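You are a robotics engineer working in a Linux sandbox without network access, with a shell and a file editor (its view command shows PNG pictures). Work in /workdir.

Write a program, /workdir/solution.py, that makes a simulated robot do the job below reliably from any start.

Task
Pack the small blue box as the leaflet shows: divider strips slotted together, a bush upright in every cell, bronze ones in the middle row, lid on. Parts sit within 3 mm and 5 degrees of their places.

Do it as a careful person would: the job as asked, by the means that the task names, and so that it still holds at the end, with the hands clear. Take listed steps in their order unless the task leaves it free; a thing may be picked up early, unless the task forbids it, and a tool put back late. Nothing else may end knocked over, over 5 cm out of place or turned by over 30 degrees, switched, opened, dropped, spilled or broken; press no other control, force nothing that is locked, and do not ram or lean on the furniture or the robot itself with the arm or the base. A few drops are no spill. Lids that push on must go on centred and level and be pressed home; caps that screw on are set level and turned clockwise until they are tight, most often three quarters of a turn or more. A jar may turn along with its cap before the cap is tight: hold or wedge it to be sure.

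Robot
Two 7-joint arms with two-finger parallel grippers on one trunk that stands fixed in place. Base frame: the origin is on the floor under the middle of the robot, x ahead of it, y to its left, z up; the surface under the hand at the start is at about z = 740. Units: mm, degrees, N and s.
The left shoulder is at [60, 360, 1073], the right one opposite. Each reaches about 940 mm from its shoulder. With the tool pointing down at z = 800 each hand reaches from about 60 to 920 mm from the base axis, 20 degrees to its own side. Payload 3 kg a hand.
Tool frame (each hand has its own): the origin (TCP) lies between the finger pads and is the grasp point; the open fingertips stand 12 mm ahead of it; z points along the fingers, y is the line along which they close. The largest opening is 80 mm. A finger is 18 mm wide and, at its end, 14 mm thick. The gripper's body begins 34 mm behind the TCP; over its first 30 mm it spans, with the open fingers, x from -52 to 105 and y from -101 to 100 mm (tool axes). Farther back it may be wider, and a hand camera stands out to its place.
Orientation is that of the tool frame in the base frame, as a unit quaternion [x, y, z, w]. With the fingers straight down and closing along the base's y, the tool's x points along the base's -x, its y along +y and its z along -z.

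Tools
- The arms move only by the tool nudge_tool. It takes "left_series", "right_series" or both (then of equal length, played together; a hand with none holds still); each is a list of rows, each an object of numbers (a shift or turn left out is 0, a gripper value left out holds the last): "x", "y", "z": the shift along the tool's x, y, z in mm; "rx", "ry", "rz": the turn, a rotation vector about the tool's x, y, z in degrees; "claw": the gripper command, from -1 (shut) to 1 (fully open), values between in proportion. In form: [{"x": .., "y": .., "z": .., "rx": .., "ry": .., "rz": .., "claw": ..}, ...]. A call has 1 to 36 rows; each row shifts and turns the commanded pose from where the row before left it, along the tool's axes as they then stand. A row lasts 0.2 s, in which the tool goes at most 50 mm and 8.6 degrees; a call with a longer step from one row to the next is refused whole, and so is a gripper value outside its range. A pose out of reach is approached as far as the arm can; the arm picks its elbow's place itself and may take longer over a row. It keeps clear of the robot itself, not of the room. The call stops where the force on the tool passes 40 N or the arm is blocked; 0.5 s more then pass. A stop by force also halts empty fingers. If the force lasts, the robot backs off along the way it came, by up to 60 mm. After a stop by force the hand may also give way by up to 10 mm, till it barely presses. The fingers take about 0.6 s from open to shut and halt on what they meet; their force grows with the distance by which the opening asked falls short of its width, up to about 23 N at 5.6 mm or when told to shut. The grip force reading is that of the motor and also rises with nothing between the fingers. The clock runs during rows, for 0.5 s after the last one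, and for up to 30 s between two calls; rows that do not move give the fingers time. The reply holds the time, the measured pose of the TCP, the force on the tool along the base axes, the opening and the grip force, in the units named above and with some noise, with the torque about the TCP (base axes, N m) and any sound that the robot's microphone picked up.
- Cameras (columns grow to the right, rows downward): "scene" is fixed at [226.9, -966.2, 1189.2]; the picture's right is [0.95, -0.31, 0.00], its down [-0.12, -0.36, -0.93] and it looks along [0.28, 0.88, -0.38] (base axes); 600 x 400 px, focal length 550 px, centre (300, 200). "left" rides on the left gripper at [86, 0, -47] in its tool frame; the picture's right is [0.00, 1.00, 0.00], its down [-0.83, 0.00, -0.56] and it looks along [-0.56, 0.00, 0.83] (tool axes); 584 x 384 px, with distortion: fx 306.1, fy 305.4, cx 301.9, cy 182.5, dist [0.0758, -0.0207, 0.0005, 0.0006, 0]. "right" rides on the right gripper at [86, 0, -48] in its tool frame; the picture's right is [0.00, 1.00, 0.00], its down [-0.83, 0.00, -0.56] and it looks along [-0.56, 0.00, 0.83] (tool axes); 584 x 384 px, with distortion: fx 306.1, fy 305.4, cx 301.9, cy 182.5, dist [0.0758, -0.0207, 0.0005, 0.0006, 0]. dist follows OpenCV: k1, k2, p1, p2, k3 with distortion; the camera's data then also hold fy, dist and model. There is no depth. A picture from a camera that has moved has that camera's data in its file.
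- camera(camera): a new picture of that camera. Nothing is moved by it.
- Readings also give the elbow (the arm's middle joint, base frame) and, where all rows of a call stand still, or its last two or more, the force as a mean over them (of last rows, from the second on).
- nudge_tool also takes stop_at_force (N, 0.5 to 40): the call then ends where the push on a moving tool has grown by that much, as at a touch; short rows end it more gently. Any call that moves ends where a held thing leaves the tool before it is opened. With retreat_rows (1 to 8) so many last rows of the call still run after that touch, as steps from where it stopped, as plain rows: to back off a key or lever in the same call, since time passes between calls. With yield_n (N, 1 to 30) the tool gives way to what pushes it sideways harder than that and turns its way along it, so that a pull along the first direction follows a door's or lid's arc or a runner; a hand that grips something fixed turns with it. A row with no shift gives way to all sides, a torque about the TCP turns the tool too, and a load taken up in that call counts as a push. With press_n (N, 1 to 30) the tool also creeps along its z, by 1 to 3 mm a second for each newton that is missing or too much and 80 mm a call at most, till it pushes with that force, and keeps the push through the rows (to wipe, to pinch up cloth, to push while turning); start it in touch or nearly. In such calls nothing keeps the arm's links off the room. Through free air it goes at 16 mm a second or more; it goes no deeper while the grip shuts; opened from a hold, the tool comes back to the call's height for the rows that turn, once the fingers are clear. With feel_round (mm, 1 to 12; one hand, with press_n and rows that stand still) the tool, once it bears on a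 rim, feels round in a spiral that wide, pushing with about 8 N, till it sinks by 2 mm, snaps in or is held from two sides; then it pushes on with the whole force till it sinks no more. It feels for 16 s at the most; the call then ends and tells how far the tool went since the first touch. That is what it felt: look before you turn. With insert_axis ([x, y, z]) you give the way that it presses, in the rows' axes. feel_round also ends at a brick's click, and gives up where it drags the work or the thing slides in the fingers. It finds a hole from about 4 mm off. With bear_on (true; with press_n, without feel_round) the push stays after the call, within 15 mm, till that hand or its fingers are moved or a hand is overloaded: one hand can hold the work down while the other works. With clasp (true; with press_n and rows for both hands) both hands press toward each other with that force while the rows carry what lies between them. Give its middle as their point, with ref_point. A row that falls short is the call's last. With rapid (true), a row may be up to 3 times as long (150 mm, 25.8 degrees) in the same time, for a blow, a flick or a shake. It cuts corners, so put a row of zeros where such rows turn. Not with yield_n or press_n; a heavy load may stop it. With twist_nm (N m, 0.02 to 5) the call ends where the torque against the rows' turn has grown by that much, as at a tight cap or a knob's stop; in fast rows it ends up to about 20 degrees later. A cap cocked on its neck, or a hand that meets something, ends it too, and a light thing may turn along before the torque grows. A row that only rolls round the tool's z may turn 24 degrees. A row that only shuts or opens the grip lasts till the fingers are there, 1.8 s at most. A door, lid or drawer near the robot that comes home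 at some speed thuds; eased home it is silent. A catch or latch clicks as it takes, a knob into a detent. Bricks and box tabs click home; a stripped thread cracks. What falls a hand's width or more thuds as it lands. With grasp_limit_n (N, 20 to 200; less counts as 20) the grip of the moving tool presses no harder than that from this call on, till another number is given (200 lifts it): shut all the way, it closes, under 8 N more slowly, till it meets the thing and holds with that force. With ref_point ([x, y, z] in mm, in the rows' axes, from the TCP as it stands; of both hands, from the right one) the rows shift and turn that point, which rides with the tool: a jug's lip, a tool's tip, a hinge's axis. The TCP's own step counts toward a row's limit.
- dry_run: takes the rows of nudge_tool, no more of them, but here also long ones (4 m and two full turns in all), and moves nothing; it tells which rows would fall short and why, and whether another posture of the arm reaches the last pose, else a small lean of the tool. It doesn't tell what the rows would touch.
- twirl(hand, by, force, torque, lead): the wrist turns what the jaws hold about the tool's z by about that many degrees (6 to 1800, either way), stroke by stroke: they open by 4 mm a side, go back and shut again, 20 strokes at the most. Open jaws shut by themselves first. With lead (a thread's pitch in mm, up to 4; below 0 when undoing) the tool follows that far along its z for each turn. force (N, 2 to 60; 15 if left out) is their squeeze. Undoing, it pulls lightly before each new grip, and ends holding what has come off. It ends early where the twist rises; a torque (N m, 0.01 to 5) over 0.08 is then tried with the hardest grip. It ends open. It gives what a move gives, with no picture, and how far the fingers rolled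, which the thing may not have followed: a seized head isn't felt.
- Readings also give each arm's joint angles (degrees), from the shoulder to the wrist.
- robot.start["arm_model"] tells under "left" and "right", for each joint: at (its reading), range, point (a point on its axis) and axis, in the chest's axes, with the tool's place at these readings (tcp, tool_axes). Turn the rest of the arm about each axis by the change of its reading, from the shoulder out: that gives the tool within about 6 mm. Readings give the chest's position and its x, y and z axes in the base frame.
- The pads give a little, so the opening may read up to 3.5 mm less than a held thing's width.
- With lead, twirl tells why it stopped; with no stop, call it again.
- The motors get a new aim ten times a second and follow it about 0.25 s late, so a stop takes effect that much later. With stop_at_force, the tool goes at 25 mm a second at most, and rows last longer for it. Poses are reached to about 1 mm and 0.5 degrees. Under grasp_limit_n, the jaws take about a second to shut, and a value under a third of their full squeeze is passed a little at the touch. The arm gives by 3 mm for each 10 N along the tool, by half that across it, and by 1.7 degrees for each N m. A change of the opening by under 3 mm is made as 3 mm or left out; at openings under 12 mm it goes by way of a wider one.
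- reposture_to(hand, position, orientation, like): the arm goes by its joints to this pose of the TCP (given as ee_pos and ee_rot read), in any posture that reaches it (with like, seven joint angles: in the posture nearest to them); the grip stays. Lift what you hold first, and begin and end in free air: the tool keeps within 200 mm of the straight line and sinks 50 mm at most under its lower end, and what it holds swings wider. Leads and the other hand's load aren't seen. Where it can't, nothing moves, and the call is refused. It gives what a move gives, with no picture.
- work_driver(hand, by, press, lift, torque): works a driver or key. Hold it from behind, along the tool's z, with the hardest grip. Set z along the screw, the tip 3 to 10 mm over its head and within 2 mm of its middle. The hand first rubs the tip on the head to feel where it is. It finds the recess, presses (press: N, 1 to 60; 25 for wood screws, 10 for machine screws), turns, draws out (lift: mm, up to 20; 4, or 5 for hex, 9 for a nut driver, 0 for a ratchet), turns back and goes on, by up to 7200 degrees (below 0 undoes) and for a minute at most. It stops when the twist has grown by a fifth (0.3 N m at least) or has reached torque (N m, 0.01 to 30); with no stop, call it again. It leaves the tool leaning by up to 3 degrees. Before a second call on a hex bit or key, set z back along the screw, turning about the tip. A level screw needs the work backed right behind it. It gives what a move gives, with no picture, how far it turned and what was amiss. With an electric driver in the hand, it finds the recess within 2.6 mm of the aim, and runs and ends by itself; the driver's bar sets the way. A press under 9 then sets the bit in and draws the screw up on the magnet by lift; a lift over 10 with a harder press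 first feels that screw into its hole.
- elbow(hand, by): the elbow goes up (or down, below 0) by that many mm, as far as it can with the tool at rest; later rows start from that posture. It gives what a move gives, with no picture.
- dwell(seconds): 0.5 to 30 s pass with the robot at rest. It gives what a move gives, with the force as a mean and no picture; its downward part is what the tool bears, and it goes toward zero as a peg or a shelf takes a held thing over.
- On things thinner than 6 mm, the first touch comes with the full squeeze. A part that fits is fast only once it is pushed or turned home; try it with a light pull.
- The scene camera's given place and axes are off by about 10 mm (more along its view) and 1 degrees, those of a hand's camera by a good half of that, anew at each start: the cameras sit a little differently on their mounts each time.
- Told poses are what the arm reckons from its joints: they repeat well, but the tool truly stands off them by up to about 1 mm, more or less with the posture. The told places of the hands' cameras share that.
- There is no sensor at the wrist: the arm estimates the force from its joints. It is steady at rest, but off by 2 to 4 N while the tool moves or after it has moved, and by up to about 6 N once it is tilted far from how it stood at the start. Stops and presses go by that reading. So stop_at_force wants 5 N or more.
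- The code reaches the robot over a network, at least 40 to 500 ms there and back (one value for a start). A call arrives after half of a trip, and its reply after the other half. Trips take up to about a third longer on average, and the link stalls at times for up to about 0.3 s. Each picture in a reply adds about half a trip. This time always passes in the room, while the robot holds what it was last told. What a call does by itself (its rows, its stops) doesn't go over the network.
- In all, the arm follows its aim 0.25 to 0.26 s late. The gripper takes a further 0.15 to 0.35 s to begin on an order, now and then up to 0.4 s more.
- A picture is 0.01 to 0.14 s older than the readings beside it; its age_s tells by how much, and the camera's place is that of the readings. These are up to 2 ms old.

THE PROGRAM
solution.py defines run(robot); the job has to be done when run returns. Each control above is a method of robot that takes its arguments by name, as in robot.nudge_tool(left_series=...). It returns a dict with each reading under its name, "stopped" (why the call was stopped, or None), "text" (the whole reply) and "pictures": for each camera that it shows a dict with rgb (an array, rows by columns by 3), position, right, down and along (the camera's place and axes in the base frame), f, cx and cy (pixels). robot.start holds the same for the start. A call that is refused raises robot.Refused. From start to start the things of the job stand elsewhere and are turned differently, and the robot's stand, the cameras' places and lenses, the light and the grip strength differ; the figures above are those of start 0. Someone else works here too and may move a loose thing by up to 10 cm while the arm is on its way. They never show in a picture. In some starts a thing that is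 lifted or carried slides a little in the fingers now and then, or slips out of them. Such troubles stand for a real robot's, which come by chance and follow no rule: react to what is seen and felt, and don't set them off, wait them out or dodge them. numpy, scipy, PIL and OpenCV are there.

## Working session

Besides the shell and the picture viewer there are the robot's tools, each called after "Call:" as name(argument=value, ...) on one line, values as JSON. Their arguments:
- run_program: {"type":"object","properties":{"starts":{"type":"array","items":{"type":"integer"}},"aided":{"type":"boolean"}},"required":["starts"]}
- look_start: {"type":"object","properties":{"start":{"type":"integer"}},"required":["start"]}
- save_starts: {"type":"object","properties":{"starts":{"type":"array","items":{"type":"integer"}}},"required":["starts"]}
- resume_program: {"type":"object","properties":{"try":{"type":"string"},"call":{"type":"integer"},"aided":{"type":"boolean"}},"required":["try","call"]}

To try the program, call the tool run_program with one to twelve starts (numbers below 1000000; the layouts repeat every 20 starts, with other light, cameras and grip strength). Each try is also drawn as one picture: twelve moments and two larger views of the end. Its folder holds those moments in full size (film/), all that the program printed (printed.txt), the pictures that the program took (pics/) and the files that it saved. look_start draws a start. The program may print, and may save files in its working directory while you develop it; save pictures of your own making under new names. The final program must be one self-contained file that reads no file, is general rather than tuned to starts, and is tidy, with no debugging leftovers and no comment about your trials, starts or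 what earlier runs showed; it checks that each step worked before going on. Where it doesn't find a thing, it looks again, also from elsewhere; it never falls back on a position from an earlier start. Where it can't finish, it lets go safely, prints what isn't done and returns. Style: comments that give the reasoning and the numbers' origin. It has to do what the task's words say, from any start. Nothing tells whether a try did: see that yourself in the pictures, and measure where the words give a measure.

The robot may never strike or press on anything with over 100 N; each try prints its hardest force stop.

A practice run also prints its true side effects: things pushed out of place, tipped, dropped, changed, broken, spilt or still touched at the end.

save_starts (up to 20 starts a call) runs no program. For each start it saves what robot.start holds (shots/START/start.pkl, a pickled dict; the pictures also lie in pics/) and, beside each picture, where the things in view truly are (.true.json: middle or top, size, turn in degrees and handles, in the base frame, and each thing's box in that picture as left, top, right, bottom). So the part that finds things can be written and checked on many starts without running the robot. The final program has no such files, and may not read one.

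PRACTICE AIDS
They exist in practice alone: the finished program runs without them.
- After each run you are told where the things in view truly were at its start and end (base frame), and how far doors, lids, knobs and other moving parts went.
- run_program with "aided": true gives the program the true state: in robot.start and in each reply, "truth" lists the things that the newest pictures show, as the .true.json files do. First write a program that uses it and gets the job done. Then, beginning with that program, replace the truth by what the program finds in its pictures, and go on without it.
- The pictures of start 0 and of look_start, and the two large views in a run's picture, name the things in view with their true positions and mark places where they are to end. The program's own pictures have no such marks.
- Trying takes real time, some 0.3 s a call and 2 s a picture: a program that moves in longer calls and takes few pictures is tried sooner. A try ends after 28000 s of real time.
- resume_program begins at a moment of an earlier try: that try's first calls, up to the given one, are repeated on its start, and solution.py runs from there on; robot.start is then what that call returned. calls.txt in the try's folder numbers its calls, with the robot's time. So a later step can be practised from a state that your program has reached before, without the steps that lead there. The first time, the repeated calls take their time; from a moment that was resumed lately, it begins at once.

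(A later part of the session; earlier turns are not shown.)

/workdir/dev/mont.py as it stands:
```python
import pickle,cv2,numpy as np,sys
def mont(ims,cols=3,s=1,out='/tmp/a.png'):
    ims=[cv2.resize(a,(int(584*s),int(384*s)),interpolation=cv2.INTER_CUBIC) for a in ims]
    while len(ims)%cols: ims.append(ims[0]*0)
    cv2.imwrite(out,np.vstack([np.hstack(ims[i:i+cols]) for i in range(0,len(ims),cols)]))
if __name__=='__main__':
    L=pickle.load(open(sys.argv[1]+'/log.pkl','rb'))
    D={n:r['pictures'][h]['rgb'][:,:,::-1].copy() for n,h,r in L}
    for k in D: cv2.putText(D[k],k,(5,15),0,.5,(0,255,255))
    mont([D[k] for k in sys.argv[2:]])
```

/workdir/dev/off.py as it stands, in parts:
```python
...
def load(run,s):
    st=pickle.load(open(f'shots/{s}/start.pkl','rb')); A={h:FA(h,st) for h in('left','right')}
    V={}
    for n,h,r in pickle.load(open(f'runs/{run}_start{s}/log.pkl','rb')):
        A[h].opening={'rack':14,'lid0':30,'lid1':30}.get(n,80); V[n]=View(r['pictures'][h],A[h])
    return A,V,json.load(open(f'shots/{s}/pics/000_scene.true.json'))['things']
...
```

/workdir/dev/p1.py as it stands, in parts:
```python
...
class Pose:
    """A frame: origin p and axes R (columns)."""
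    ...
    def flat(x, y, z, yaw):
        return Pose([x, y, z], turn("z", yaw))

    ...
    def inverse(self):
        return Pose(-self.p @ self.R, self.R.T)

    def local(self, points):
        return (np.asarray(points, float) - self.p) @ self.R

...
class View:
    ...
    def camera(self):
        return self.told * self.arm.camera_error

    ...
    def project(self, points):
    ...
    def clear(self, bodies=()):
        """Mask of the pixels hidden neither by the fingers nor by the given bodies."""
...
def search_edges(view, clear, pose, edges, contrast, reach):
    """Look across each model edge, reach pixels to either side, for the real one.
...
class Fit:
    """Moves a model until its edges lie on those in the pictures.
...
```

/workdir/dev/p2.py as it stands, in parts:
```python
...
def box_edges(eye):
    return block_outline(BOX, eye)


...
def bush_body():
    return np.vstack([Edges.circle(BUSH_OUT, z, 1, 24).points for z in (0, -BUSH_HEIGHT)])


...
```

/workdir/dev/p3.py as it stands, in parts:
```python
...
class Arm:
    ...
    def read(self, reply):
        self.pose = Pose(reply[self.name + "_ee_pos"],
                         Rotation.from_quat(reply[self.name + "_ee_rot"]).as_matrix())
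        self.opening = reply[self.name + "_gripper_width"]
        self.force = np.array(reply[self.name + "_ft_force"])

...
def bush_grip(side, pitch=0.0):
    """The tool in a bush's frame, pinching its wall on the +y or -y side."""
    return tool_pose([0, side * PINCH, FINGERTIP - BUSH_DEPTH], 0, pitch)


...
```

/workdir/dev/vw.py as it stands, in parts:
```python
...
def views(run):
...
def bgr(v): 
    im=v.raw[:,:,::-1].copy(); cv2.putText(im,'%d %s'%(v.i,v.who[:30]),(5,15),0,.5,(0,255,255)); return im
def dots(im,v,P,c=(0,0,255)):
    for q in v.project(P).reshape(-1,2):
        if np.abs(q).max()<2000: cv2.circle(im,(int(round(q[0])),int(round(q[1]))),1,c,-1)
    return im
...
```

View /tmp/a.png

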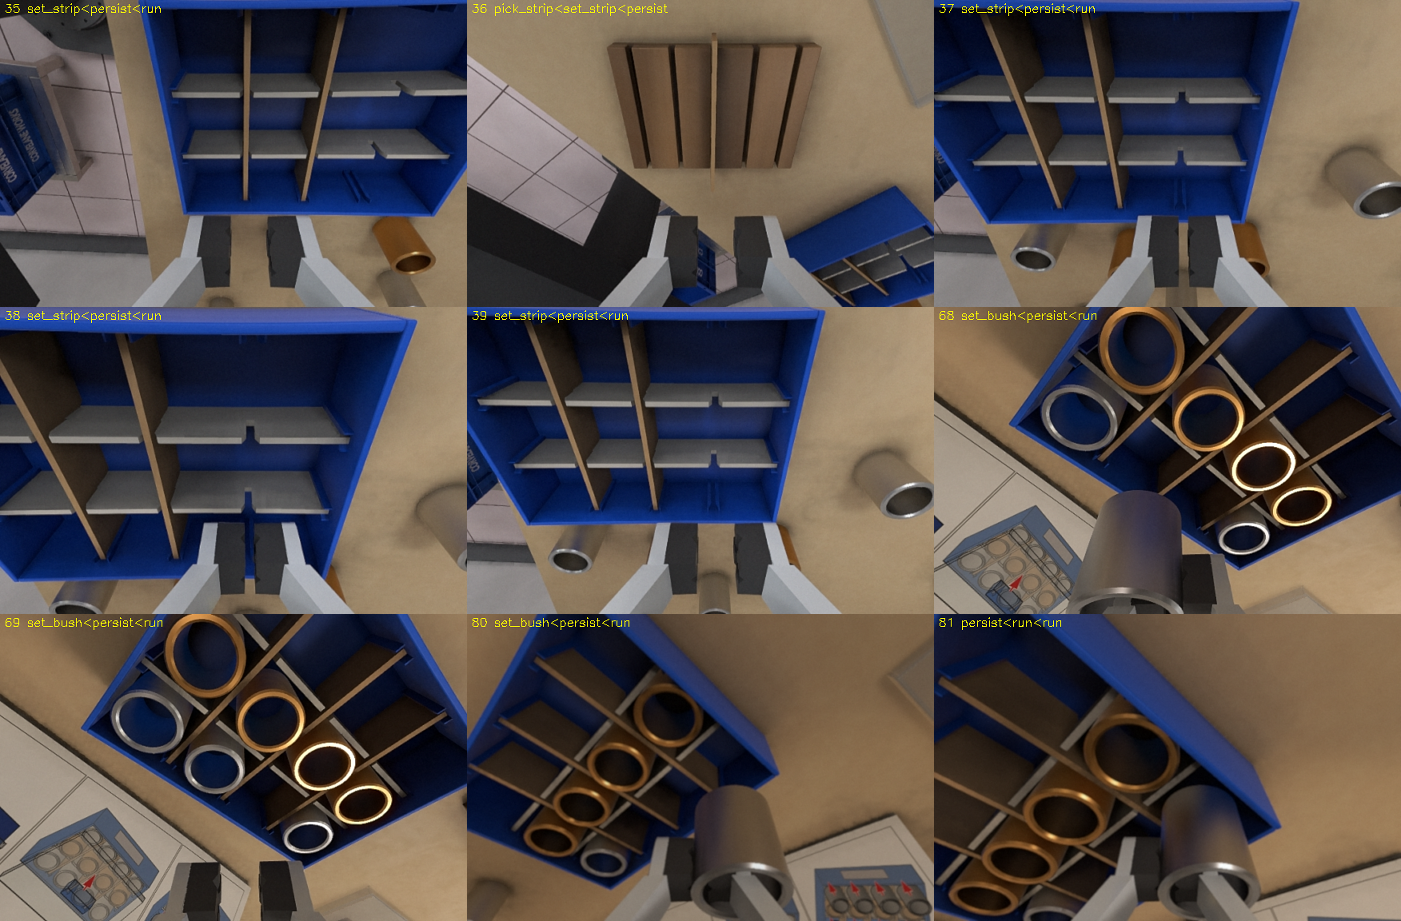

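```bash
cd /workdir; grep -v "stops so far" runs/008_start7/log.txt | sed -n 136,152p | cut -c1-260; grep -n "fit_box\|calibrate P" runs/008_start6/log.txt | tail -12 | cut -c1-200;  grep "fit_box\|calibrate P" runs/008_start4/log.txt | tail -22 | cut -c1-200; cat > /tmp/q.py <<'E'
exec(open('dev/vw.py').read())
V=views('008_start7')
print(V[36].truth[0].keys())
for i in (36,37,39,45,-1):
    print(i,[(t['name'][:7],t.get('middle_mm') or t.get('middle') or t, ) for t in V[i].truth if 'strip' in t['name']])
V=views('008_start6')
for i in (64,80,81): print(i,[t for t in V[i].truth if 'box' in t['name']])
V=views('008_start4')
for i in (60,68,69): print(i,[t for t in V[i].truth if 'box' in t['name']])
E
python /tmp/q.py | cut -c1-1200
```

```text
 156.6     fit_box P[529.5 -21.  740.2] r[6.7 0.  0. ] x [529.5 -21.    6.7] share 1.00 n 104
 156.6     fit_strip P[486.1 -26.1 775.7] r[-83.4   0.    0. ] x [ 0.3 -0.2] share 1.00 n 247
 159.1   L travel<pick_strip<set_strip 8 [525.2 264.3 890.4] w 13.6 F [-1.1  0.   0.6] q [  29    6  -17  142    4   32 -120] 
 159.1 LOOK 36 left pick_strip<set_strip<persist
 159.1     centre_rack P[513.3 249.  740. ] r[-129.    0.    0.]
 159.1     fit_strip P[511.1 244.4 778.2] r[-128.5    0.     0. ] x [1.2 0.5] share 0.82 n 203
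 160.7   L pick_strip<set_strip<persist 4 [513.4 248.6 798.4] w 13.6 F [0.9 2.3 2.1] q [  30   20  -14  142   15   19 -126] 
 163.5   L lower<pick_strip<set_strip 11 [514.1 248.2 771. ] w 13.6 F [-0.4  0.4  3.1] q [  27   24  -10  141   17   15 -128] 
 164.6   L grip<pick_strip<set_strip 1 [514.6 247.9 772.5] w 3.5 F [-0.1  1.3  5. ] q [  28   24  -11  141   17   16 -127] STOP
 164.6      >> stopped in row 1 (left hand): the force on the tool passed its limit at 40 N (the readings are from after the stop); the commanded pose is now the measured one
 166.2   L lift<pick_strip<set_strip 5 [514.4 248.  821.1] w 3.5 F [0.4 0.1 0.1] q [  31   16  -15  143   11   22 -123] 
 168.9   L travel<set_strip<persist 10 [573.9 -16.2 852.7] w 3.5 F [0.4 2.4 0.9] q [ 53  33 -18 107  15  42 -57] 
 168.9 LOOK 37 left set_strip<persist<run
 168.9     fit_box P[529.5 -20.6 740.2] r[6.8 0.  0. ] x [529.5 -20.6   6.8] share 1.00 n 125
 170.1   L set_strip<persist<run 2 [573.4 -15.7 818.3] w 3.5 F [0.5 0.2 0.6] q [ 51  37 -16 107  16  38 -57] 
 170.1 LOOK 38 left set_strip<persist<run
 170.1     held_strip None
204: 309.1     fit_box P[694.2  -0.9 739.7] r[92.9  0.   0. ] x [694.2  -0.9  92.9] share 0.70 n 120
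210: 318.9     fit_box P[693.1   0.6 739.7] r[92.6  0.   0. ] x [693.1   0.6  92.6] share 0.66 n 120
220: 336.2     fit_box P[694.6   3.3 739.7] r[93.9  0.   0. ] x [694.6   3.3  93.9] share 0.48 n 46
226: 346.3     fit_box P[695.3   1.9 739.7] r[93.  0.  0.] x [695.3   1.9  93. ] share 0.46 n 58
236: 362.3     fit_box P[694.2  -0.2 739.7] r[92.  0.  0.] x [694.2  -0.2  92. ] share 0.62 n 103
242: 371.9     fit_box P[694.5  -0.2 739.7] r[92.  0.  0.] x [694.5  -0.2  92. ] share 0.57 n 104
253: 389.5     fit_box P[694.2  -0.8 739.7] r[92.  0.  0.] x [694.2  -0.8  92. ] share 0.49 n 68
259: 399.5     fit_box P[694.5  -0.8 739.7] r[92.  0.  0.] x [694.5  -0.8  92. ] share 0.43 n 68
269: 414.7     fit_box P[693.6   0.1 739.7] r[92.1  0.   0. ] x [693.6   0.1  92.1] share 0.53 n 74
276: 424.8     fit_box P[694.    0.3 739.7] r[92.  0.  0.] x [694.    0.3  92. ] share 0.49 n 81
311: 468.6     fit_box P[694.9   2.1 739.7] r[92.3  0.   0. ] x [694.9   2.1  92.3] share 0.69 n 465
324: 491.2     fit_box P[693.5  -3.6 739.7] r[92.2  0.   0. ] x [693.5  -3.6  92.2] share 0.54 n 73
 215.3     fit_box P[695.2 -45.4 740. ] r[97.5  0.   0. ] x [695.2 -45.4  97.5] share 0.89 n 143
 216.7     fit_box P[695.4 -45.  740. ] r[97.5  0.   0. ] x [695.4 -45.   97.5] share 0.84 n 208
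 225.6     fit_box P[696.4 -45.2 740. ] r[97.7  0.   0. ] x [696.4 -45.2  97.7] share 0.90 n 171
 239.8     fit_box P[696.7 -44.8 740. ] r[97.7  0.   0. ] x [696.7 -44.8  97.7] share 1.00 n 153
 241.1     fit_box P[696.6 -45.  740. ] r[97.7  0.   0. ] x [696.6 -45.   97.7] share 0.99 n 240
 249.9     fit_box P[697.1 -44.6 740. ] r[97.5  0.   0. ] x [697.1 -44.6  97.5] share 0.99 n 183
 267.3     fit_box P[695.7 -46.3 740.2] r[97.5  0.   0. ] x [695.7 -46.3  97.5] share 0.68 n 119
 276.2     fit_box P[695.8 -46.5 740.2] r[97.5  0.   0. ] x [695.8 -46.5  97.5] share 0.64 n 121
 288.7     fit_box P[695.8 -47.5 740.2] r[96.8  0.   0. ] x [695.8 -47.5  96.8] share 0.58 n 59
 297.6     fit_box P[696.2 -47.2 740.2] r[97.  0.  0.] x [696.2 -47.2  97. ] share 0.67 n 87
 312.4     fit_box P[696.3 -46.4 740.2] r[97.4  0.   0. ] x [696.3 -46.4  97.4] share 0.59 n 94
 321.3     fit_box P[696.3 -46.1 740.2] r[97.4  0.   0. ] x [696.3 -46.1  97.4] share 0.53 n 101
 335.5     fit_box P[696.  -45.7 740.2] r[97.6  0.   0. ] x [696.  -45.7  97.6] share 0.44 n 58
 343.9     fit_box P[696.1 -45.5 740.2] r[97.5  0.   0. ] x [696.1 -45.5  97.5] share 0.38 n 62
 356.6     fit_box P[696.5 -46.6 740.2] r[97.5  0.   0. ] x [696.5 -46.6  97.5] share 0.50 n 59
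 365.1     fit_box P[696.3 -46.3 740.2] r[97.5  0.   0. ] x [696.3 -46.3  97.5] share 0.41 n 63
 377.8     fit_box P[697.  -47.4 740.2] r[97.4  0.   0. ] x [697.  -47.4  97.4] share 0.54 n 50
 386.2     fit_box P[697.  -47.2 740.2] r[97.4  0.   0. ] x [697.  -47.2  97.4] share 0.64 n 79
 399.1     fit_box P[696.5 -46.1 740.2] r[96.7  0.   0. ] x [696.5 -46.1  96.7] share 0.38 n 41
 407.8     fit_box None x [696.  -45.8  96.7] share 0.32 n 45
 439.9     fit_box P[695.4 -46.8 740.2] r[97.3  0.   0. ] x [695.4 -46.8  97.3] share 0.80 n 599
 460.7     fit_box P[696.4 -46.  740.2] r[96.8  0.   0. ] x [696.4 -46.   96.8] share 0.43 n 47
dict_keys(['name', 'centre', 'size', 'yaw', 'tilt', 'foot_top_z'])
36 [('long di', {'name': 'long divider strip', 'centre': [533.0, -42.0, 760.0], 'size': [172.0, 3.0, 32.0], 'yaw': -173.0, 'tilt': 0, 'foot_top_z': [744.0, 776.0]}), ('long di', {'name': 'long divider strip', 'centre': [528.0, 2.0, 760.0], 'size': [172.0, 3.0, 32.0], 'yaw': -173.0, 'tilt': 0, 'foot_top_z': [744.0, 776.0]}), ('short d', {'name': 'short divider strip', 'centre': [530.0, -20.0, 760.0], 'size': [128.0, 3.0, 32.0], 'yaw': 97.0, 'tilt': 0, 'foot_top_z': [744.0, 776.0]}), ('short d', {'name': 'short divider strip', 'centre': [487.0, -25.0, 760.0], 'size': [128.0, 3.0, 32.0], 'yaw': -83.0, 'tilt': 0, 'foot_top_z': [744.0, 776.0]}), ('short d', {'name': 'short divider strip', 'centre': [515.0, 249.0, 762.0], 'size': [128.0, 3.0, 32.0], 'yaw': -129.0, 'tilt': 0, 'foot_top_z': [746.0, 778.0]})]
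37 [('long di', {'name': 'long divider strip', 'centre': [533.0, -42.0, 760.0], 'size': [172.0, 3.0, 32.0], 'yaw': -173.0, 'tilt': 0, 'foot_top_z': [744.0, 776.0]}), ('long di', {'name': 'long divider strip', 'centre': [528.0, 2.0, 760.0], 'size': [172.0, 3.0, 32.0], 'yaw': -173.0, 'tilt': 0, 'foot_top_z': [744.0, 776.0]}), ('short d', {'name': 'short divider strip', 'centre': [530.0, -20.0, 760.0], 'size': [128.0, 3.0, 32.0], 'yaw': 97.0, 'tilt': 0, 'foot_top_z': [744.0, 776.0]}), ('short d', {'name': 'short divider strip', 'centre': [487.0, -25.0, 760.0], 'size': [128.0, 3.0, 32.0], 'yaw': -83.0, 'tilt': 0, 'foot_top_z': [744.0, 776.0]}), ('short d', {'name': 'short divider strip', 'centre': [515.0, 249.0, 762.0], 'size': [128.0, 3.0, 32.0], 'yaw': -129.0, 'tilt': 0, 'foot_top_z': [746.0, 778.0]})]
39 [('long di', {'name': 'long divider strip', 'centre': [533.0, -42.0, 760.0], 'size': [172.0, 3.0, 32.0], 'yaw': -173.0, 'tilt': 0, 'foot_top_z': [744.0, 776.0]}), ('long di', {'name': 'long divider strip', 'centre': [528.0, 2.0, 760.0], 'size': [172.0, 3.0, 32.0], 'yaw': -173.0, 'tilt': 0, 'foot_top_z': [744.0, 776.0]}), ('short d', {'name': 'short divider strip', 'centre': [530.0, -20.0, 760.0], 'size': [128.0, 3.0, 32.0], 'yaw': 97.0, 'tilt': 0, 'foot_top_z': [744.0, 776.0]}), ('short d', {'name': 'short divider strip', 'centre': [487.0, -25.0, 760.0], 'size': [128.0, 3.0, 32.0], 'yaw': -83.0, 'tilt': 0, 'foot_top_z': [744.0, 776.0]}), ('short d', {'name': 'short divider strip', 'centre': [515.0, 249.0, 762.0], 'size': [128.0, 3.0, 32.0], 'yaw': -129.0, 'tilt': 0, 'foot_top_z': [746.0, 778.0]})]
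45 [('long di', {'name': 'long divider strip', 'centre': [533.0, -42.0, 760.0], 'size': [172.0, 3.0, 32.0], 'yaw': -173.0, 'tilt': 0, 'foot_top_z': [744.0, 776.0]}), ('long di', {'name': 'long divider strip', 'centre': [528.0, 2.0, 760.0], 'size': [172.0, 3.0, 32.0], 'yaw': -173.0, 'tilt': 0, 'foot_top_z': [744.0, 776.0]}), ('short d', {'name': 'short divider strip', 'centre': [530.0, -20.0, 760.0], 'size': [128.0, 3.0, 32.0], 'yaw': 97.0, 'tilt': 0, 'foot_top_z': [744.0, 776.0]}), ('short d', {'name': 'short divider strip', 'centre': [487.0, -25.0, 760.0], 'size': [128.0, 3.0, 32.0], 'yaw': -83.0, 'tilt': 0, 'foot_top_z': [744.0, 776.0]}), ('short d', {'name': 'short divider strip', 'centre': [515.0, 249.0, 762.0], 'size': [128.0, 3.0, 32.0], 'yaw': -129.0, 'tilt': 0, 'foot_top_z': [746.0, 778.0]})]
-1 [('long di', {'name': 'long divider strip', 'centre': [533.0, -42.0, 760.0], 'size': [172.0, 3.0, 32.0], 'yaw': -173.0, 'tilt': 0, 'foot_top_z': [744.0, 776.0]}), ('long di', {'name': 'long divider strip', 'centre': [528.0, 2.0, 760.0], 'size': [172.0, 3.0, 32.0], 'yaw': -173.0, 'tilt': 0, 'foot_top_z': [744.0, 776.0]}), ('short d', {'name': 'short divider strip', 'centre': [530.0, -20.0, 760.0], 'size': [128.0, 3.0, 32.0], 'yaw': 97.0, 'tilt': 0, 'foot_top_z': [744.0, 776.0]}), ('short d', {'name': 'short divider strip', 'centre': [487.0, -25.0, 760.0], 'size': [128.0, 3.0, 32.0], 'yaw': -83.0, 'tilt': 0, 'foot_top_z': [744.0, 776.0]}), ('short d', {'name': 'short divider strip', 'centre': [515.0, 249.0, 762.0], 'size': [128.0, 3.0, 32.0], 'yaw': -129.0, 'tilt': 0, 'foot_top_z': [746.0, 778.0]})]
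64 [{'name': 'small transit box', 'centre': [694.0, 0.0, 763.0], 'size': [179.0, 135.0, 47.0], 'yaw': 92.0, 'tilt': 0, 'foot_top_z': [740.0, 787.0]}]
80 [{'name': 'small transit box', 'centre': [694.0, 0.0, 763.0], 'size': [179.0, 135.0, 47.0], 'yaw': 92.0, 'tilt': 0, 'foot_top_z': [740.0, 787.0]}]
81 [{'name': 'small transit box', 'centre': [694.0, 0.0, 763.0], 'size': [179.0, 135.0, 47.0], 'yaw': 92.0, 'tilt': 0, 'foot_top_z': [740.0, 787.0]}]
60 [{'name': 'small transit box', 'centre': [696.0, -45.0, 763.0], 'size': [179.0, 135.0, 47.0], 'yaw': -83.0, 'tilt': 0, 'foot_top_z': [740.0, 787.0]}]
68 [{'name': 'small transit box', 'centre': [696.0, -45.0, 763.0], 'size': [179.0, 135.0, 47.0], 'yaw': -83.0, 'tilt': 0, 'foot_top_z': [740.0, 787.0]}]
69 [{'name': 'small transit box', 'centre': [696.0, -45.0, 763.0], 'size': [179.0, 135.0, 47.0], 'yaw': -83.0, 'tilt': 0, 'foot_top_z': [740.0, 787.0]}]
```

```bash
cd /workdir; for s in 0 1 4 5 6 7 9 10; do echo == $s; grep "calibrate P\|calibrate None" runs/008_start$s/log.txt | cut -c1-220; done; grep -n "calibrate" runs/008_start6/log.txt | cut -c1-200; python dev/vw.py 008_6:12,13,14,15,16,17,18,19
```

```text
== 0
  47.7     calibrate P[540.4  17.7 740. ] r[90.7  0.   0. ] x [540.4  17.7 740.   90.7  -3.2   0.3   0.3  -0.3   0.7  -0.2] share 0.94 n 1412
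  72.7     calibrate P[540.3  17.  739.8] r[90.8  0.   0. ] x [540.3  17.  739.8  90.8   3.8   1.   -0.4  -0.1   0.3  -0.9] share 0.93 n 1607
== 1
  50.4     calibrate P[507.4 -62.8 740.2] r[23.9  0.   0. ] x [507.4 -62.8 740.2  23.9  -6.4   1.7 -11.3  -0.3  -0.3  -0.2] share 0.99 n 1612
  75.7     calibrate P[506.  -63.1 739.8] r[23.9  0.   0. ] x [506.  -63.1 739.8  23.9   0.8   3.9  -0.7   0.    0.   -0.4] share 0.95 n 1412
== 4
  39.0     calibrate P[699.8 -57.2 740.4] r[97.1  0.   0. ] x [699.8 -57.2 740.4  97.1   0.5  -3.8   6.2   0.1   0.1   0.8] share 0.98 n 1574
  61.6     calibrate P[700.2 -56.4 740.2] r[97.2  0.   0. ] x [700.2 -56.4 740.2  97.2   4.2  -7.4  11.3   0.1  -0.8  -0.6] share 0.90 n 1425
 101.1     calibrate P[692.3 -44.7 740.2] r[97.3  0.   0. ] x [692.3 -44.7 740.2  97.3   0.9  -3.8   6.3   0.1  -0.    0.5] share 1.00 n 843
 122.1     calibrate P[692.6 -43.9 740. ] r[97.3  0.   0. ] x [692.6 -43.9 740.   97.3   3.8  -7.4  11.3   0.1  -0.7  -0.7] share 0.99 n 870
== 5
  47.3     calibrate P[647.8  52.3 740.2] r[7.4 0.  0. ] x [647.8  52.3 740.2   7.4   5.5  -2.9   3.3   0.    0.3  -0.8] share 0.92 n 1242
  72.8     calibrate P[646.5  52.9 740.3] r[7.4 0.  0. ] x [646.5  52.9 740.3   7.4  -3.9  -0.4   8.5  -0.3  -0.1   0.1] share 1.00 n 1697
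== 6
  49.7     calibrate P[703.6  -3.3 739.7] r[92.4  0.   0. ] x [703.6  -3.3 739.7  92.4   4.    1.8  -6.5   0.3  -0.3   0.2] share 0.98 n 1534
  73.9     calibrate P[705.7  -2.2 740. ] r[92.5  0.   0. ] x [705.7  -2.2 740.   92.5  -0.    2.2   3.3   0.2   0.1  -0.1] share 0.94 n 1544
 119.8     calibrate P[688.9   0.6 739.7] r[92.4  0.   0. ] x [688.9   0.6 739.7  92.4   3.1   2.   -6.5   0.3  -0.1   0.2] share 1.00 n 830
 145.2     calibrate P[691.1   1.5 740.1] r[92.2  0.   0. ] x [691.1   1.5 740.1  92.2   0.9   2.9   3.2   0.4  -0.2   0.1] share 0.98 n 849
== 7
  37.9     calibrate P[529.8 -17.2 740.1] r[6.4 0.  0. ] x [529.8 -17.2 740.1   6.4   7.7  -3.4  18.9  -0.5  -0.3  -0.3] share 0.87 n 1198
  59.9     calibrate P[529.  -17.7 740.2] r[6.5 0.  0. ] x [529.  -17.7 740.2   6.5  -3.4   7.5   3.7   0.1   0.1  -0.1] share 0.88 n 1390
== 9
  47.2     calibrate P[ 727.3 -130.8  740.3] r[16.4  0.   0. ] x [ 727.3 -130.8  740.3   16.4   -1.6   -1.2   -2.2    0.4   -0.1    0.3] share 0.98 n 1642
  65.7     calibrate P[ 726.7 -129.9  740. ] r[16.5  0.   0. ] x [ 726.7 -129.9  740.    16.5   -4.8   -6.4   -0.7   -0.3    0.7    0.8] share 0.99 n 874
 129.8     calibrate P[663.  -94.6 740.3] r[16.8  0.   0. ] x [663.  -94.6 740.3  16.8  -2.2  -1.3  -2.3   0.4   0.1   0. ] share 1.00 n 864
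 154.2     calibrate P[662.2 -93.6 740.1] r[16.6  0.   0. ] x [662.2 -93.6 740.1  16.6  -4.8  -6.   -0.5  -0.3   0.7   0.7] share 0.89 n 781
== 10
  35.4     calibrate P[480.5 -49.6 740. ] r[19.  0.  0.] x [480.5 -49.6 740.   19.   -4.4  -1.   -4.5  -0.2   0.3   0.1] share 0.95 n 1475
  57.1     calibrate P[481.6 -51.  739.8] r[19.  0.  0.] x [481.6 -51.  739.8  19.   -6.2   2.2   3.1   0.1  -0.2   0.2] share 0.95 n 1407
28:  37.6   R travel<calibrate<survey 13 [699.7   2.  897.7] w 80.0 F [-0.2  0.3 -0.3] q [24 44  8 78 -7 58 69] 
29:  37.6 LOOK 12 right calibrate<survey<run
30:  41.4   R travel<calibrate<survey 12 [679.2 -27.4 893.8] w 80.0 F [-0.3  1.4  0.2] q [  6  36  24 100 -19  35   1] 
31:  41.4 LOOK 13 right calibrate<survey<run
32:  45.6   R travel<calibrate<survey 14 [696.8  29.3 894.3] w 80.0 F [-0.3 -1.3  0.7] q [ 22  55  24  64 -40  76 -57] 
33:  45.6 LOOK 14 right calibrate<survey<run
34:  49.7   R travel<calibrate<survey 13 [717.2  -3.6 898.2] w 80.0 F [-1.6  1.7  0.2] q [   1   56   43   72  -38   67 -138] 
35:  49.7 LOOK 15 right calibrate<survey<run
36:  49.7     calibrate P[703.6  -3.3 739.7] r[92.4  0.   0. ] x [703.6  -3.3 739.7  92.4   4.    1.8  -6.5   0.3  -0.3   0.2] share 0.98 n 1534
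38:  62.2   L travel<calibrate<survey 25 [714.2  -3.3 898.8] w 80.0 F [ 0.6  0.5 -0.2] q [  21   48   12   74  -10   60 -150] 
39:  62.2 LOOK 16 left calibrate<survey<run
40:  66.1   L travel<calibrate<survey 12 [716.   31.2 894.5] w 80.0 F [-0.2  0.3 -2.3] q [ 21  44   4  80  11  56 -91] 
41:  66.1 LOOK 17 left calibrate<survey<run
42:  70.1   L travel<calibrate<survey 13 [712.6 -11.1 898.5] w 80.0 F [1.4 0.2 0.7] q [ 36  58 -12  53   8  80 -13] 
43:  70.1 LOOK 18 left calibrate<survey<run
44:  73.9   L travel<calibrate<survey 12 [695.7  -9.2 898.7] w 80.0 F [-0.5  0.8  0.8] q [ 48  47 -25  78  21  60  55] 
45:  73.9 LOOK 19 left calibrate<survey<run
46:  73.9     calibrate P[705.7  -2.2 740. ] r[92.5  0.   0. ] x [705.7  -2.2 740.   92.5  -0.    2.2   3.3   0.2   0.1  -0.1] share 0.94 n 1544
60: 107.6   R travel<calibrate<bring_box_near 19 [681.1   6.3 898.4] w 13.8 F [-0.1  0.5 -1.7] q [  7  46  32  82 -26  59  79] 
61: 107.6 LOOK 21 right calibrate<bring_box_near<persist
62: 111.4   R travel<calibrate<bring_box_near 12 [661.6 -22.6 892.7] w 13.8 F [-0.6  0.1  0.6] q [-11  42  44 102 -41  40  13] 
63: 111.4 LOOK 22 right calibrate<bring_box_near<persist
64: 115.7   R travel<calibrate<bring_box_near 14 [678.   33.  893.9] w 13.8 F [ 0.   0.8 -0.4] q [ 11  57  42  69 -54  80 -51] 
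65: 115.7 LOOK 23 right calibrate<bring_box_near<persist
66: 119.8   R travel<calibrate<bring_box_near 13 [699.3   1.1 898.4] w 13.8 F [-1.2  0.6 -1. ] q [  -8   62   59   76  -53   71 -132] 
67: 119.8 LOOK 24 right calibrate<bring_box_near<persist
68: 119.8     calibrate P[688.9   0.6 739.7] r[92.4  0.   0. ] x [688.9   0.6 739.7  92.4   3.1   2.   -6.5   0.3  -0.1   0.2] share 1.00 n 830
70: 132.2   L travel<calibrate<bring_box_near 25 [698.4  -1.4 899.3] w 80.0 F [-0.3  1.4 -1. ] q [  48   47  -25   78   21   60 -166] 
71: 133.5   L travel<calibrate<bring_box_near 2 [699.    0.2 899.1] w 80.0 F [-0.6  1.4 -0.9] q [  48   47  -25   78   21   60 -166] 
72: 133.5 LOOK 25 left calibrate<bring_box_near<persist
73: 137.3   L travel<calibrate<bring_box_near 12 [701.2  35.1 894. ] w 80.0 F [ 0.3  1.5 -0.9] q [  49   46  -32   84   41   61 -107] 
74: 137.3 LOOK 26 left calibrate<bring_box_near<persist
75: 141.4   L travel<calibrate<bring_box_near 13 [697.9  -7.6 898.2] w 80.0 F [ 0.2 -0.1 -0.7] q [ 55  61 -44  60  36  81 -24] 
76: 141.4 LOOK 27 left calibrate<bring_box_near<persist
77: 145.2   L travel<calibrate<bring_box_near 12 [680.8  -5.1 898.5] w 80.0 F [-0.5  1.  -0.6] q [ 70  59 -57  81  51  68  42] 
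78: 145.2 LOOK 28 left calibrate<bring_box_near<persist
79: 145.2     calibrate P[691.1   1.5 740.1] r[92.2  0.   0. ] x [691.1   1.5 740.1  92.2   0.9   2.9   3.2   0.4  -0.2   0.1] share 0.98 n 849
```

View /tmp/a.png

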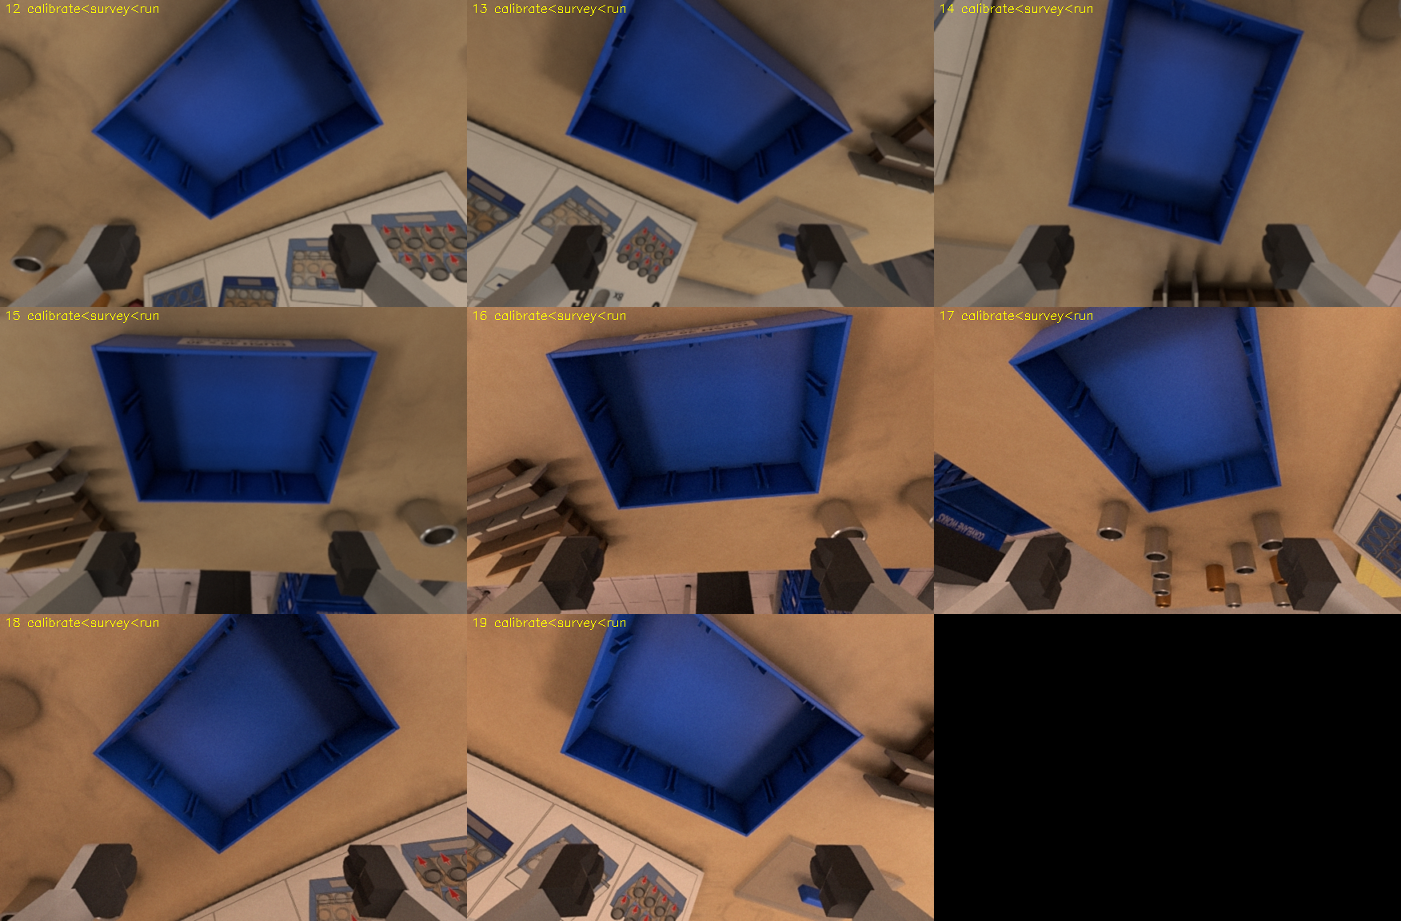

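```bash
cd /workdir; for s in 4 6; do echo == $s; grep " R " runs/008_start$s/log.txt | grep "travel" | sed -e 's/ w .* q / q /' -e 's/travel<//' | cut -c1-110 | head -24; done; python - <<'E'
import pickle,numpy as np
s=pickle.load(open('shots/0/start.pkl','rb'))
for h in('left','right'):
    print(h); m=s['arm_model'][h]
    print(m if len(str(m))<2000 else str(m)[:2000])
E
```

```text
== 4
  14.8   R sweep<survey 5 [ 429.7 -130.4 1030.2] q [ 13  -3  14 126  12  80  22] 
  16.6   R sweep<survey 5 [ 569.8 -130.6 1029.5] q [11 19 12 98  6 87 21] 
  18.3   R sweep<survey 4 [ 699.9 -131.1 1029.3] q [12 37  9 70  0 88 20] 
  20.7   R sweep<survey 7 [ 700.1 -400.6 1029.9] q [-5 28  2 83 -2 84 -3] 
  22.4   R sweep<survey 4 [ 569.9 -400.  1030.3] q [ -6  11   2 108  -2  86  -3] 
  24.4   R sweep<survey 5 [ 430.3 -399.9 1029.8] q [ -6 -12   1 136  -2  81  -4] 
  28.6   R calibrate<survey 12 [700.5 -53.2 898.5] q [21 39  6 87 -5 54 69] 
  31.9   R calibrate<survey 12 [679.  -80.9 893.6] q [  4  32  21 107 -16  32  -1] 
  35.5   R calibrate<survey 14 [700.3 -27.1 894.6] q [ 16  48  22  75 -38  71 -56] 
  39.0   R calibrate<survey 13 [719.  -61.4 897.8] q [  -6   51   42   81  -36   62 -137] 
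  45.1   R park<use 24 [ 419.4 -470.1  998.9] q [-45 -28  29 155  17  51 -30] 
  76.9   R look_at<bring_box_near 13 [705.4 -52.8 915.3] q [  0  53  40  70 -31  78  14] 
  78.0   R look_at<bring_box_near 2 [706.5 -53.8 918. ] q [  0  53  40  70 -31  78  14] 
  80.3   R bring_box_near<persist 7 [689.2  29.2 806.8] q [  8  60  34  74 -36  56  41] 
  90.7   R calibrate<bring_box_near 9 [684.4 -38.1 898.5] q [  2  43  32  89 -26  56  80] 
  93.9   R calibrate<bring_box_near 12 [663.4 -65.7 893.7] q [-16  40  45 107 -40  37  14] 
  97.6   R calibrate<bring_box_near 14 [682.1 -10.6 894.3] q [  5  53  43  76 -54  77 -49] 
 101.1   R calibrate<bring_box_near 13 [702.4 -44.  898. ] q [ -15   60   60   82  -53   69 -130] 
 106.9   R park<use 24 [ 419.8 -470.6 1000.1] q [-146   38  129  153  -34   58   10] 
 258.1   R pick_bush<set_bush 10 [ 499.6 -146.6  852.7] q [-104  -20  133  138   28   32  -39] 
 267.3   R set_bush<persist 9 [ 694.1 -101.2  851.6] q [-127  -47  143   93   34   52  -50] 
 278.4   R pick_bush<set_bush 6 [ 753.  -305.9  853.3] q [-140  -52  135   90   42   56  -48] 
 288.7   R set_bush<persist 12 [699.2  10.6 852.3] q [-122  -58  138   76   40   61  -41] 
 300.9   R pick_bush<set_bush 11 [ 671.7 -413.1  854.9] q [-134  -46  125  110   49   51  -50] 
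== 6
  19.0   R sweep<survey 6 [ 429.4 -129.4 1029.7] q [ 11  -3  16 126  12  80  22] 
  21.4   R sweep<survey 5 [ 569.6 -131.3 1029. ] q [10 19 13 98  5 87 21] 
  22.7   R sweep<survey 2 [ 570.3 -129.7 1029.6] q [10 19 13 98  5 87 22] 
  24.9   R sweep<survey 4 [ 699.5 -130.5 1029.8] q [11 36 11 70 -1 88 20] 
  27.8   R sweep<survey 7 [ 699.2 -400.6 1030.3] q [-6 28  3 83 -2 84 -2] 
  30.0   R sweep<survey 4 [ 569.5 -400.1 1030.4] q [ -7  11   3 108  -2  86  -3] 
  32.4   R sweep<survey 5 [ 429.9 -399.3 1029.9] q [ -7 -12   2 136  -2  81  -4] 
  37.6   R calibrate<survey 13 [699.7   2.  897.7] q [24 44  8 78 -7 58 69] 
  41.4   R calibrate<survey 12 [679.2 -27.4 893.8] q [  6  36  24 100 -19  35   1] 
  45.6   R calibrate<survey 14 [696.8  29.3 894.3] q [ 22  55  24  64 -40  76 -57] 
  49.7   R calibrate<survey 13 [717.2  -3.6 898.2] q [   1   56   43   72  -38   67 -138] 
  56.4   R park<use 24 [ 419.3 -469.9  998.8] q [-46 -28  30 155  18  52 -31] 
  89.9   R look_at<bring_box_near 14 [711.6   1.3 916.5] q [ 10  61  38  54 -32  84  12] 
  94.0   R bring_box_near<persist 13 [637.1  15.8 805.7] q [ -4  58  47  90 -49  54 -33] 
 107.6   R calibrate<bring_box_near 19 [681.1   6.3 898.4] q [  7  46  32  82 -26  59  79] 
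 111.4   R calibrate<bring_box_near 12 [661.6 -22.6 892.7] q [-11  42  44 102 -41  40  13] 
 115.7   R calibrate<bring_box_near 14 [678.   33.  893.9] q [ 11  57  42  69 -54  80 -51] 
 119.8   R calibrate<bring_box_near 13 [699.3   1.1 898.4] q [  -8   62   59   76  -53   71 -132] 
 126.3   R park<use 25 [ 420.1 -470.3  999.2] q [-145   38  128  153  -35   58   10] 
 296.3   R pick_bush<set_bush 10 [ 765.9 -372.7  851. ] q [-145  -56  132   86   46   59  -40] 
 297.6   R pick_bush<set_bush 2 [ 765.9 -372.6  852.2] q [-145  -56  132   86   46   59  -39] 
 309.1   R set_bush<persist 12 [687.9 -56.7 851.1] q [-118  -53  134   88   43   58  -45] 
 322.9   R pick_bush<set_bush 9 [ 649.9 -412.5  852.8] q [-131  -44  123  115   50   50  -52] 
 336.2   R set_bush<persist 15 [701.   57.3 850. ] q [-121  -64  136   64   42   66  -31] 
left
{'at': [18.04, 21.06, 3.84, 100.04, -1.59, 58.97, 22.45], 'range': [[-164.0, 164.0], [-99.0, 99.0], [-164.0, 164.0], [6.0, 174.0], [-164.0, 164.0], [-33.0, 179.0], [-209.0, 119.0]], 'point': [[60.0, 360.0, 0.0], [60.0, 360.0, 0.0], [167.9, 324.9, 294.9], [239.3, 295.8, 265.3], [583.6, 156.1, 138.0], [583.6, 156.1, 138.0], [664.9, 122.5, 31.0]], 'axis': [[0.0, 0.0, -1.0], [0.3096, 0.9509, 0.0], [-0.3416, 0.1112, -0.9332], [0.3683, 0.9294, -0.024], [-0.7919, 0.3271, 0.5156], [0.3816, 0.9243, -0.0003], [0.0003, 0.0002, 1.0]], 'slides': [False, False, False, False, False, False, False], 'tcp': [664.8, 122.5, -69.0], 'tool_axes': [[-1.0, -0.0002, 0.0003], [-0.0002, 1.0, -0.0002], [-0.0003, -0.0002, -1.0]]}
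right
{'at': [7.7, -24.23, 5.13, 143.95, 2.43, 60.25, 11.2], 'range': [[-164.0, 164.0], [-99.0, 99.0], [-164.0, 164.0], [6.0, 174.0], [-164.0, 164.0], [-33.0, 179.0], [-209.0, 119.0]], 'point': [[60.0, -360.0, 0.0], [60.0, -360.0, 0.0], [-68.5, -377.4, 288.2], [4.8, -360.0, 321.9], [371.2, -284.1, 202.7], [371.2, -284.1, 202.7], [457.5, -267.0, 95.6]], 'axis': [[0.0, 0.0, 1.0], [-0.134, 0.991, 0.0], [-0.4067, -0.055, 0.9119], [-0.2142, 0.9761, -0.0367], [0.8514, 0.1682, -0.4968], [-0.1937, 0.9811, 0.0001], [-0.0006, 0.0, -1.0]], 'slides': [False, False, False, False, False, False, False], 'tcp': [457.4, -267.0, -4.4], 'tool_axes': [[-1.0, 0.0006, 0.0006], [0.0006, 1.0, 0.0], [-0.0006, 0.0, -1.0]]}
```

```bash
cd /workdir; cat > /tmp/q.py <<'E'
exec(open('dev/vw.py').read())
for r in (0,1,4,5,6,9,10):
    V=views('008_start%d'%r); rows=[]
    for v in V:
        if v.who.startswith(('set_bush','set_strip')):
            b=[t for t in v.truth if 'small' in t['name']]
            if not b: continue
            c=b[0]['centre']; yaw=b[0]['yaw']
            hid=[]
            if 3<v.opening<10:
                hid=[(v.tool*bush_grip(s).inverse())(bush_body()) for s in(-1,1)]
            elif v.opening<3: continue
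            f3=Fit([v],lambda x,_:Pose.flat(x[0],x[1],v.arm.table,x[2]),box_edges,blue_border,[c[0],c[1],yaw],[20,20,20],(12,5,2.5),hid)
            f4=Fit([v],lambda x,_:Pose.flat(x[0],x[1],x[3],x[2]),box_edges,blue_border,[c[0],c[1],yaw,v.arm.table],[20,20,20,1],(12,5,2.5),hid)
            rows.append([v.arm.name=='right',f3.x[0]-c[0],f3.x[1]-c[1],f3.share,f4.x[0]-c[0],f4.x[1]-c[1],f4.x[3]-v.arm.table,f4.share,f4.doubt[:2].max(),f4.count])
    rows=np.array(rows)
    for h in(0,1):
        R=rows[rows[:,0]==h][:,1:]
        print(r,'LR'[h],len(R),'3dof sd',R[:,:2].std(0),'minshare %.2f'%R[:,2].min(),'| 4dof mean',R[:,3:6].mean(0),'sd',R[:,3:6].std(0),'minshare %.2f maxdoubt %.2f mincount %d'%(R[:,6].min(),R[:,7].max(),R[:,8].min()))
E
python /tmp/q.py
```

```text
0 L 5 3dof sd [0.19 0.33] minshare 0.98 | 4dof mean [-0.08 -0.9  -0.23] sd [0.23 0.39 0.05] minshare 0.99 maxdoubt 0.29 mincount 139
0 R 24 3dof sd [0.18 0.67] minshare 0.53 | 4dof mean [0.22 0.53 0.66] sd [0.21 0.21 0.37] minshare 0.99 maxdoubt 0.32 mincount 80
1 L 5 3dof sd [0.22 0.28] minshare 0.91 | 4dof mean [-1.44 -0.06 -0.24] sd [0.45 0.26 0.14] minshare 0.94 maxdoubt 0.33 mincount 137
1 R 24 3dof sd [0.24 0.26] minshare 0.58 | 4dof mean [-0.06 -0.13 -0.09] sd [0.28 0.28 0.24] minshare 0.56 maxdoubt 0.83 mincount 53
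4 L 5 3dof sd [0.4  0.35] minshare 0.89 | 4dof mean [ 0.62 -0.18  0.05] sd [0.39 0.35 0.17] minshare 0.89 maxdoubt 0.06 mincount 173
4 R 15 3dof sd [0.39 0.6 ] minshare 0.32 | 4dof mean [ 0.18 -1.24 -1.3 ] sd [0.27 0.19 0.19] minshare 0.94 maxdoubt 0.28 mincount 82
5 L 5 3dof sd [0.63 0.09] minshare 0.93 | 4dof mean [-0.92  0.48 -0.06] sd [0.66 0.1  0.18] minshare 0.92 maxdoubt 0.33 mincount 132
5 R 22 3dof sd [0.16 0.25] minshare 0.51 | 4dof mean [ 0.76 -0.27  0.26] sd [0.68 0.7  0.54] minshare 0.52 maxdoubt 0.83 mincount 45
6 L 5 3dof sd [0.46 0.32] minshare 0.89 | 4dof mean [ 1.27 -0.33 -0.04] sd [0.5  0.31 0.22] minshare 0.99 maxdoubt 0.30 mincount 138
6 R 11 3dof sd [0.6  1.63] minshare 0.43 | 4dof mean [ 0.15 -0.1   2.09] sd [0.17 0.27 0.12] minshare 0.63 maxdoubt 0.58 mincount 73
9 L 5 3dof sd [0.37 0.18] minshare 0.69 | 4dof mean [-0.28  0.44 -0.06] sd [0.36 0.22 0.19] minshare 0.69 maxdoubt 0.18 mincount 116
9 R 22 3dof sd [0.32 0.3 ] minshare 0.52 | 4dof mean [0.52 0.11 0.04] sd [0.33 0.29 0.23] minshare 0.53 maxdoubt 0.76 mincount 47
10 L 5 3dof sd [0.59 0.35] minshare 0.94 | 4dof mean [-0.25 -0.92 -0.17] sd [0.65 0.42 0.12] minshare 0.99 maxdoubt 0.29 mincount 137
10 R 24 3dof sd [0.22 0.18] minshare 0.65 | 4dof mean [-0.56  0.7   0.25] sd [0.23 0.27 0.3 ] minshare 0.89 maxdoubt 0.31 mincount 84
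```

```bash
cd /workdir; cat > /tmp/q.py <<'E'
exec(open('dev/vw.py').read())
ims=[]
for r in (1,5,6,9):
    V=views('008_start%d'%r); n=0
    for v in V:
        if v.who.startswith(('set_bush','set_strip')):
            b=[t for t in v.truth if 'small' in t['name']]
            if not b: continue
            c=b[0]['centre']; yaw=b[0]['yaw']
            hid=[]
            if 3<v.opening<10:
                hid=[(v.tool*bush_grip(s).inverse())(bush_body()) for s in(-1,1)]
            elif v.opening<3: continue
            f4=Fit([v],lambda x,_:Pose.flat(x[0],x[1],x[3],x[2]),box_edges,blue_border,[c[0],c[1],yaw,v.arm.table],[20,20,20,1],(12,5,2.5),hid)
            if f4.share<0.75 and n<3:
                n+=1
                P=Pose.flat(f4.x[0],f4.x[1],f4.x[3],f4.x[2]); im=bgr(v)
                pts,pix,nor,st=search_edges(v,v.clear(hid),P,box_edges(P.local(v.camera.p)),blue_border,2.5)
                e=((v.project(P(pts))-pix)*nor).sum(1)
                dots(im,v,P(pts[(st>6)&(abs(e)<1)]),(0,255,0)); dots(im,v,P(pts[(st<=6)]),(0,0,255)); dots(im,v,P(pts[(st>6)&(abs(e)>=1)]),(0,255,255))
                ims.append(im); print(r,v.i,f4.share,f4.x-[c[0],c[1],yaw,v.arm.table])
mont(ims[:9],cols=3,s=.8)
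E
python /tmp/q.py
```

```text
1 68 0.5638297872340425 [-0.64  0.18  0.31  0.3 ]
1 69 0.689922480620155 [-0.49  0.14  0.32  0.4 ]
5 80 0.5232558139534884 [1.45 0.9  0.27 0.64]
5 81 0.672 [1.45 0.82 0.26 0.8 ]
6 80 0.6293103448275862 [ 0.02 -0.2   0.13  1.87]
9 39 0.7264150943396226 [-0.13  0.21 -0.22  0.05]
9 43 0.6904761904761905 [-0.12  0.24 -0.16 -0.17]
9 47 0.712707182320442 [ 0.24  0.69 -0.02  0.11]
```

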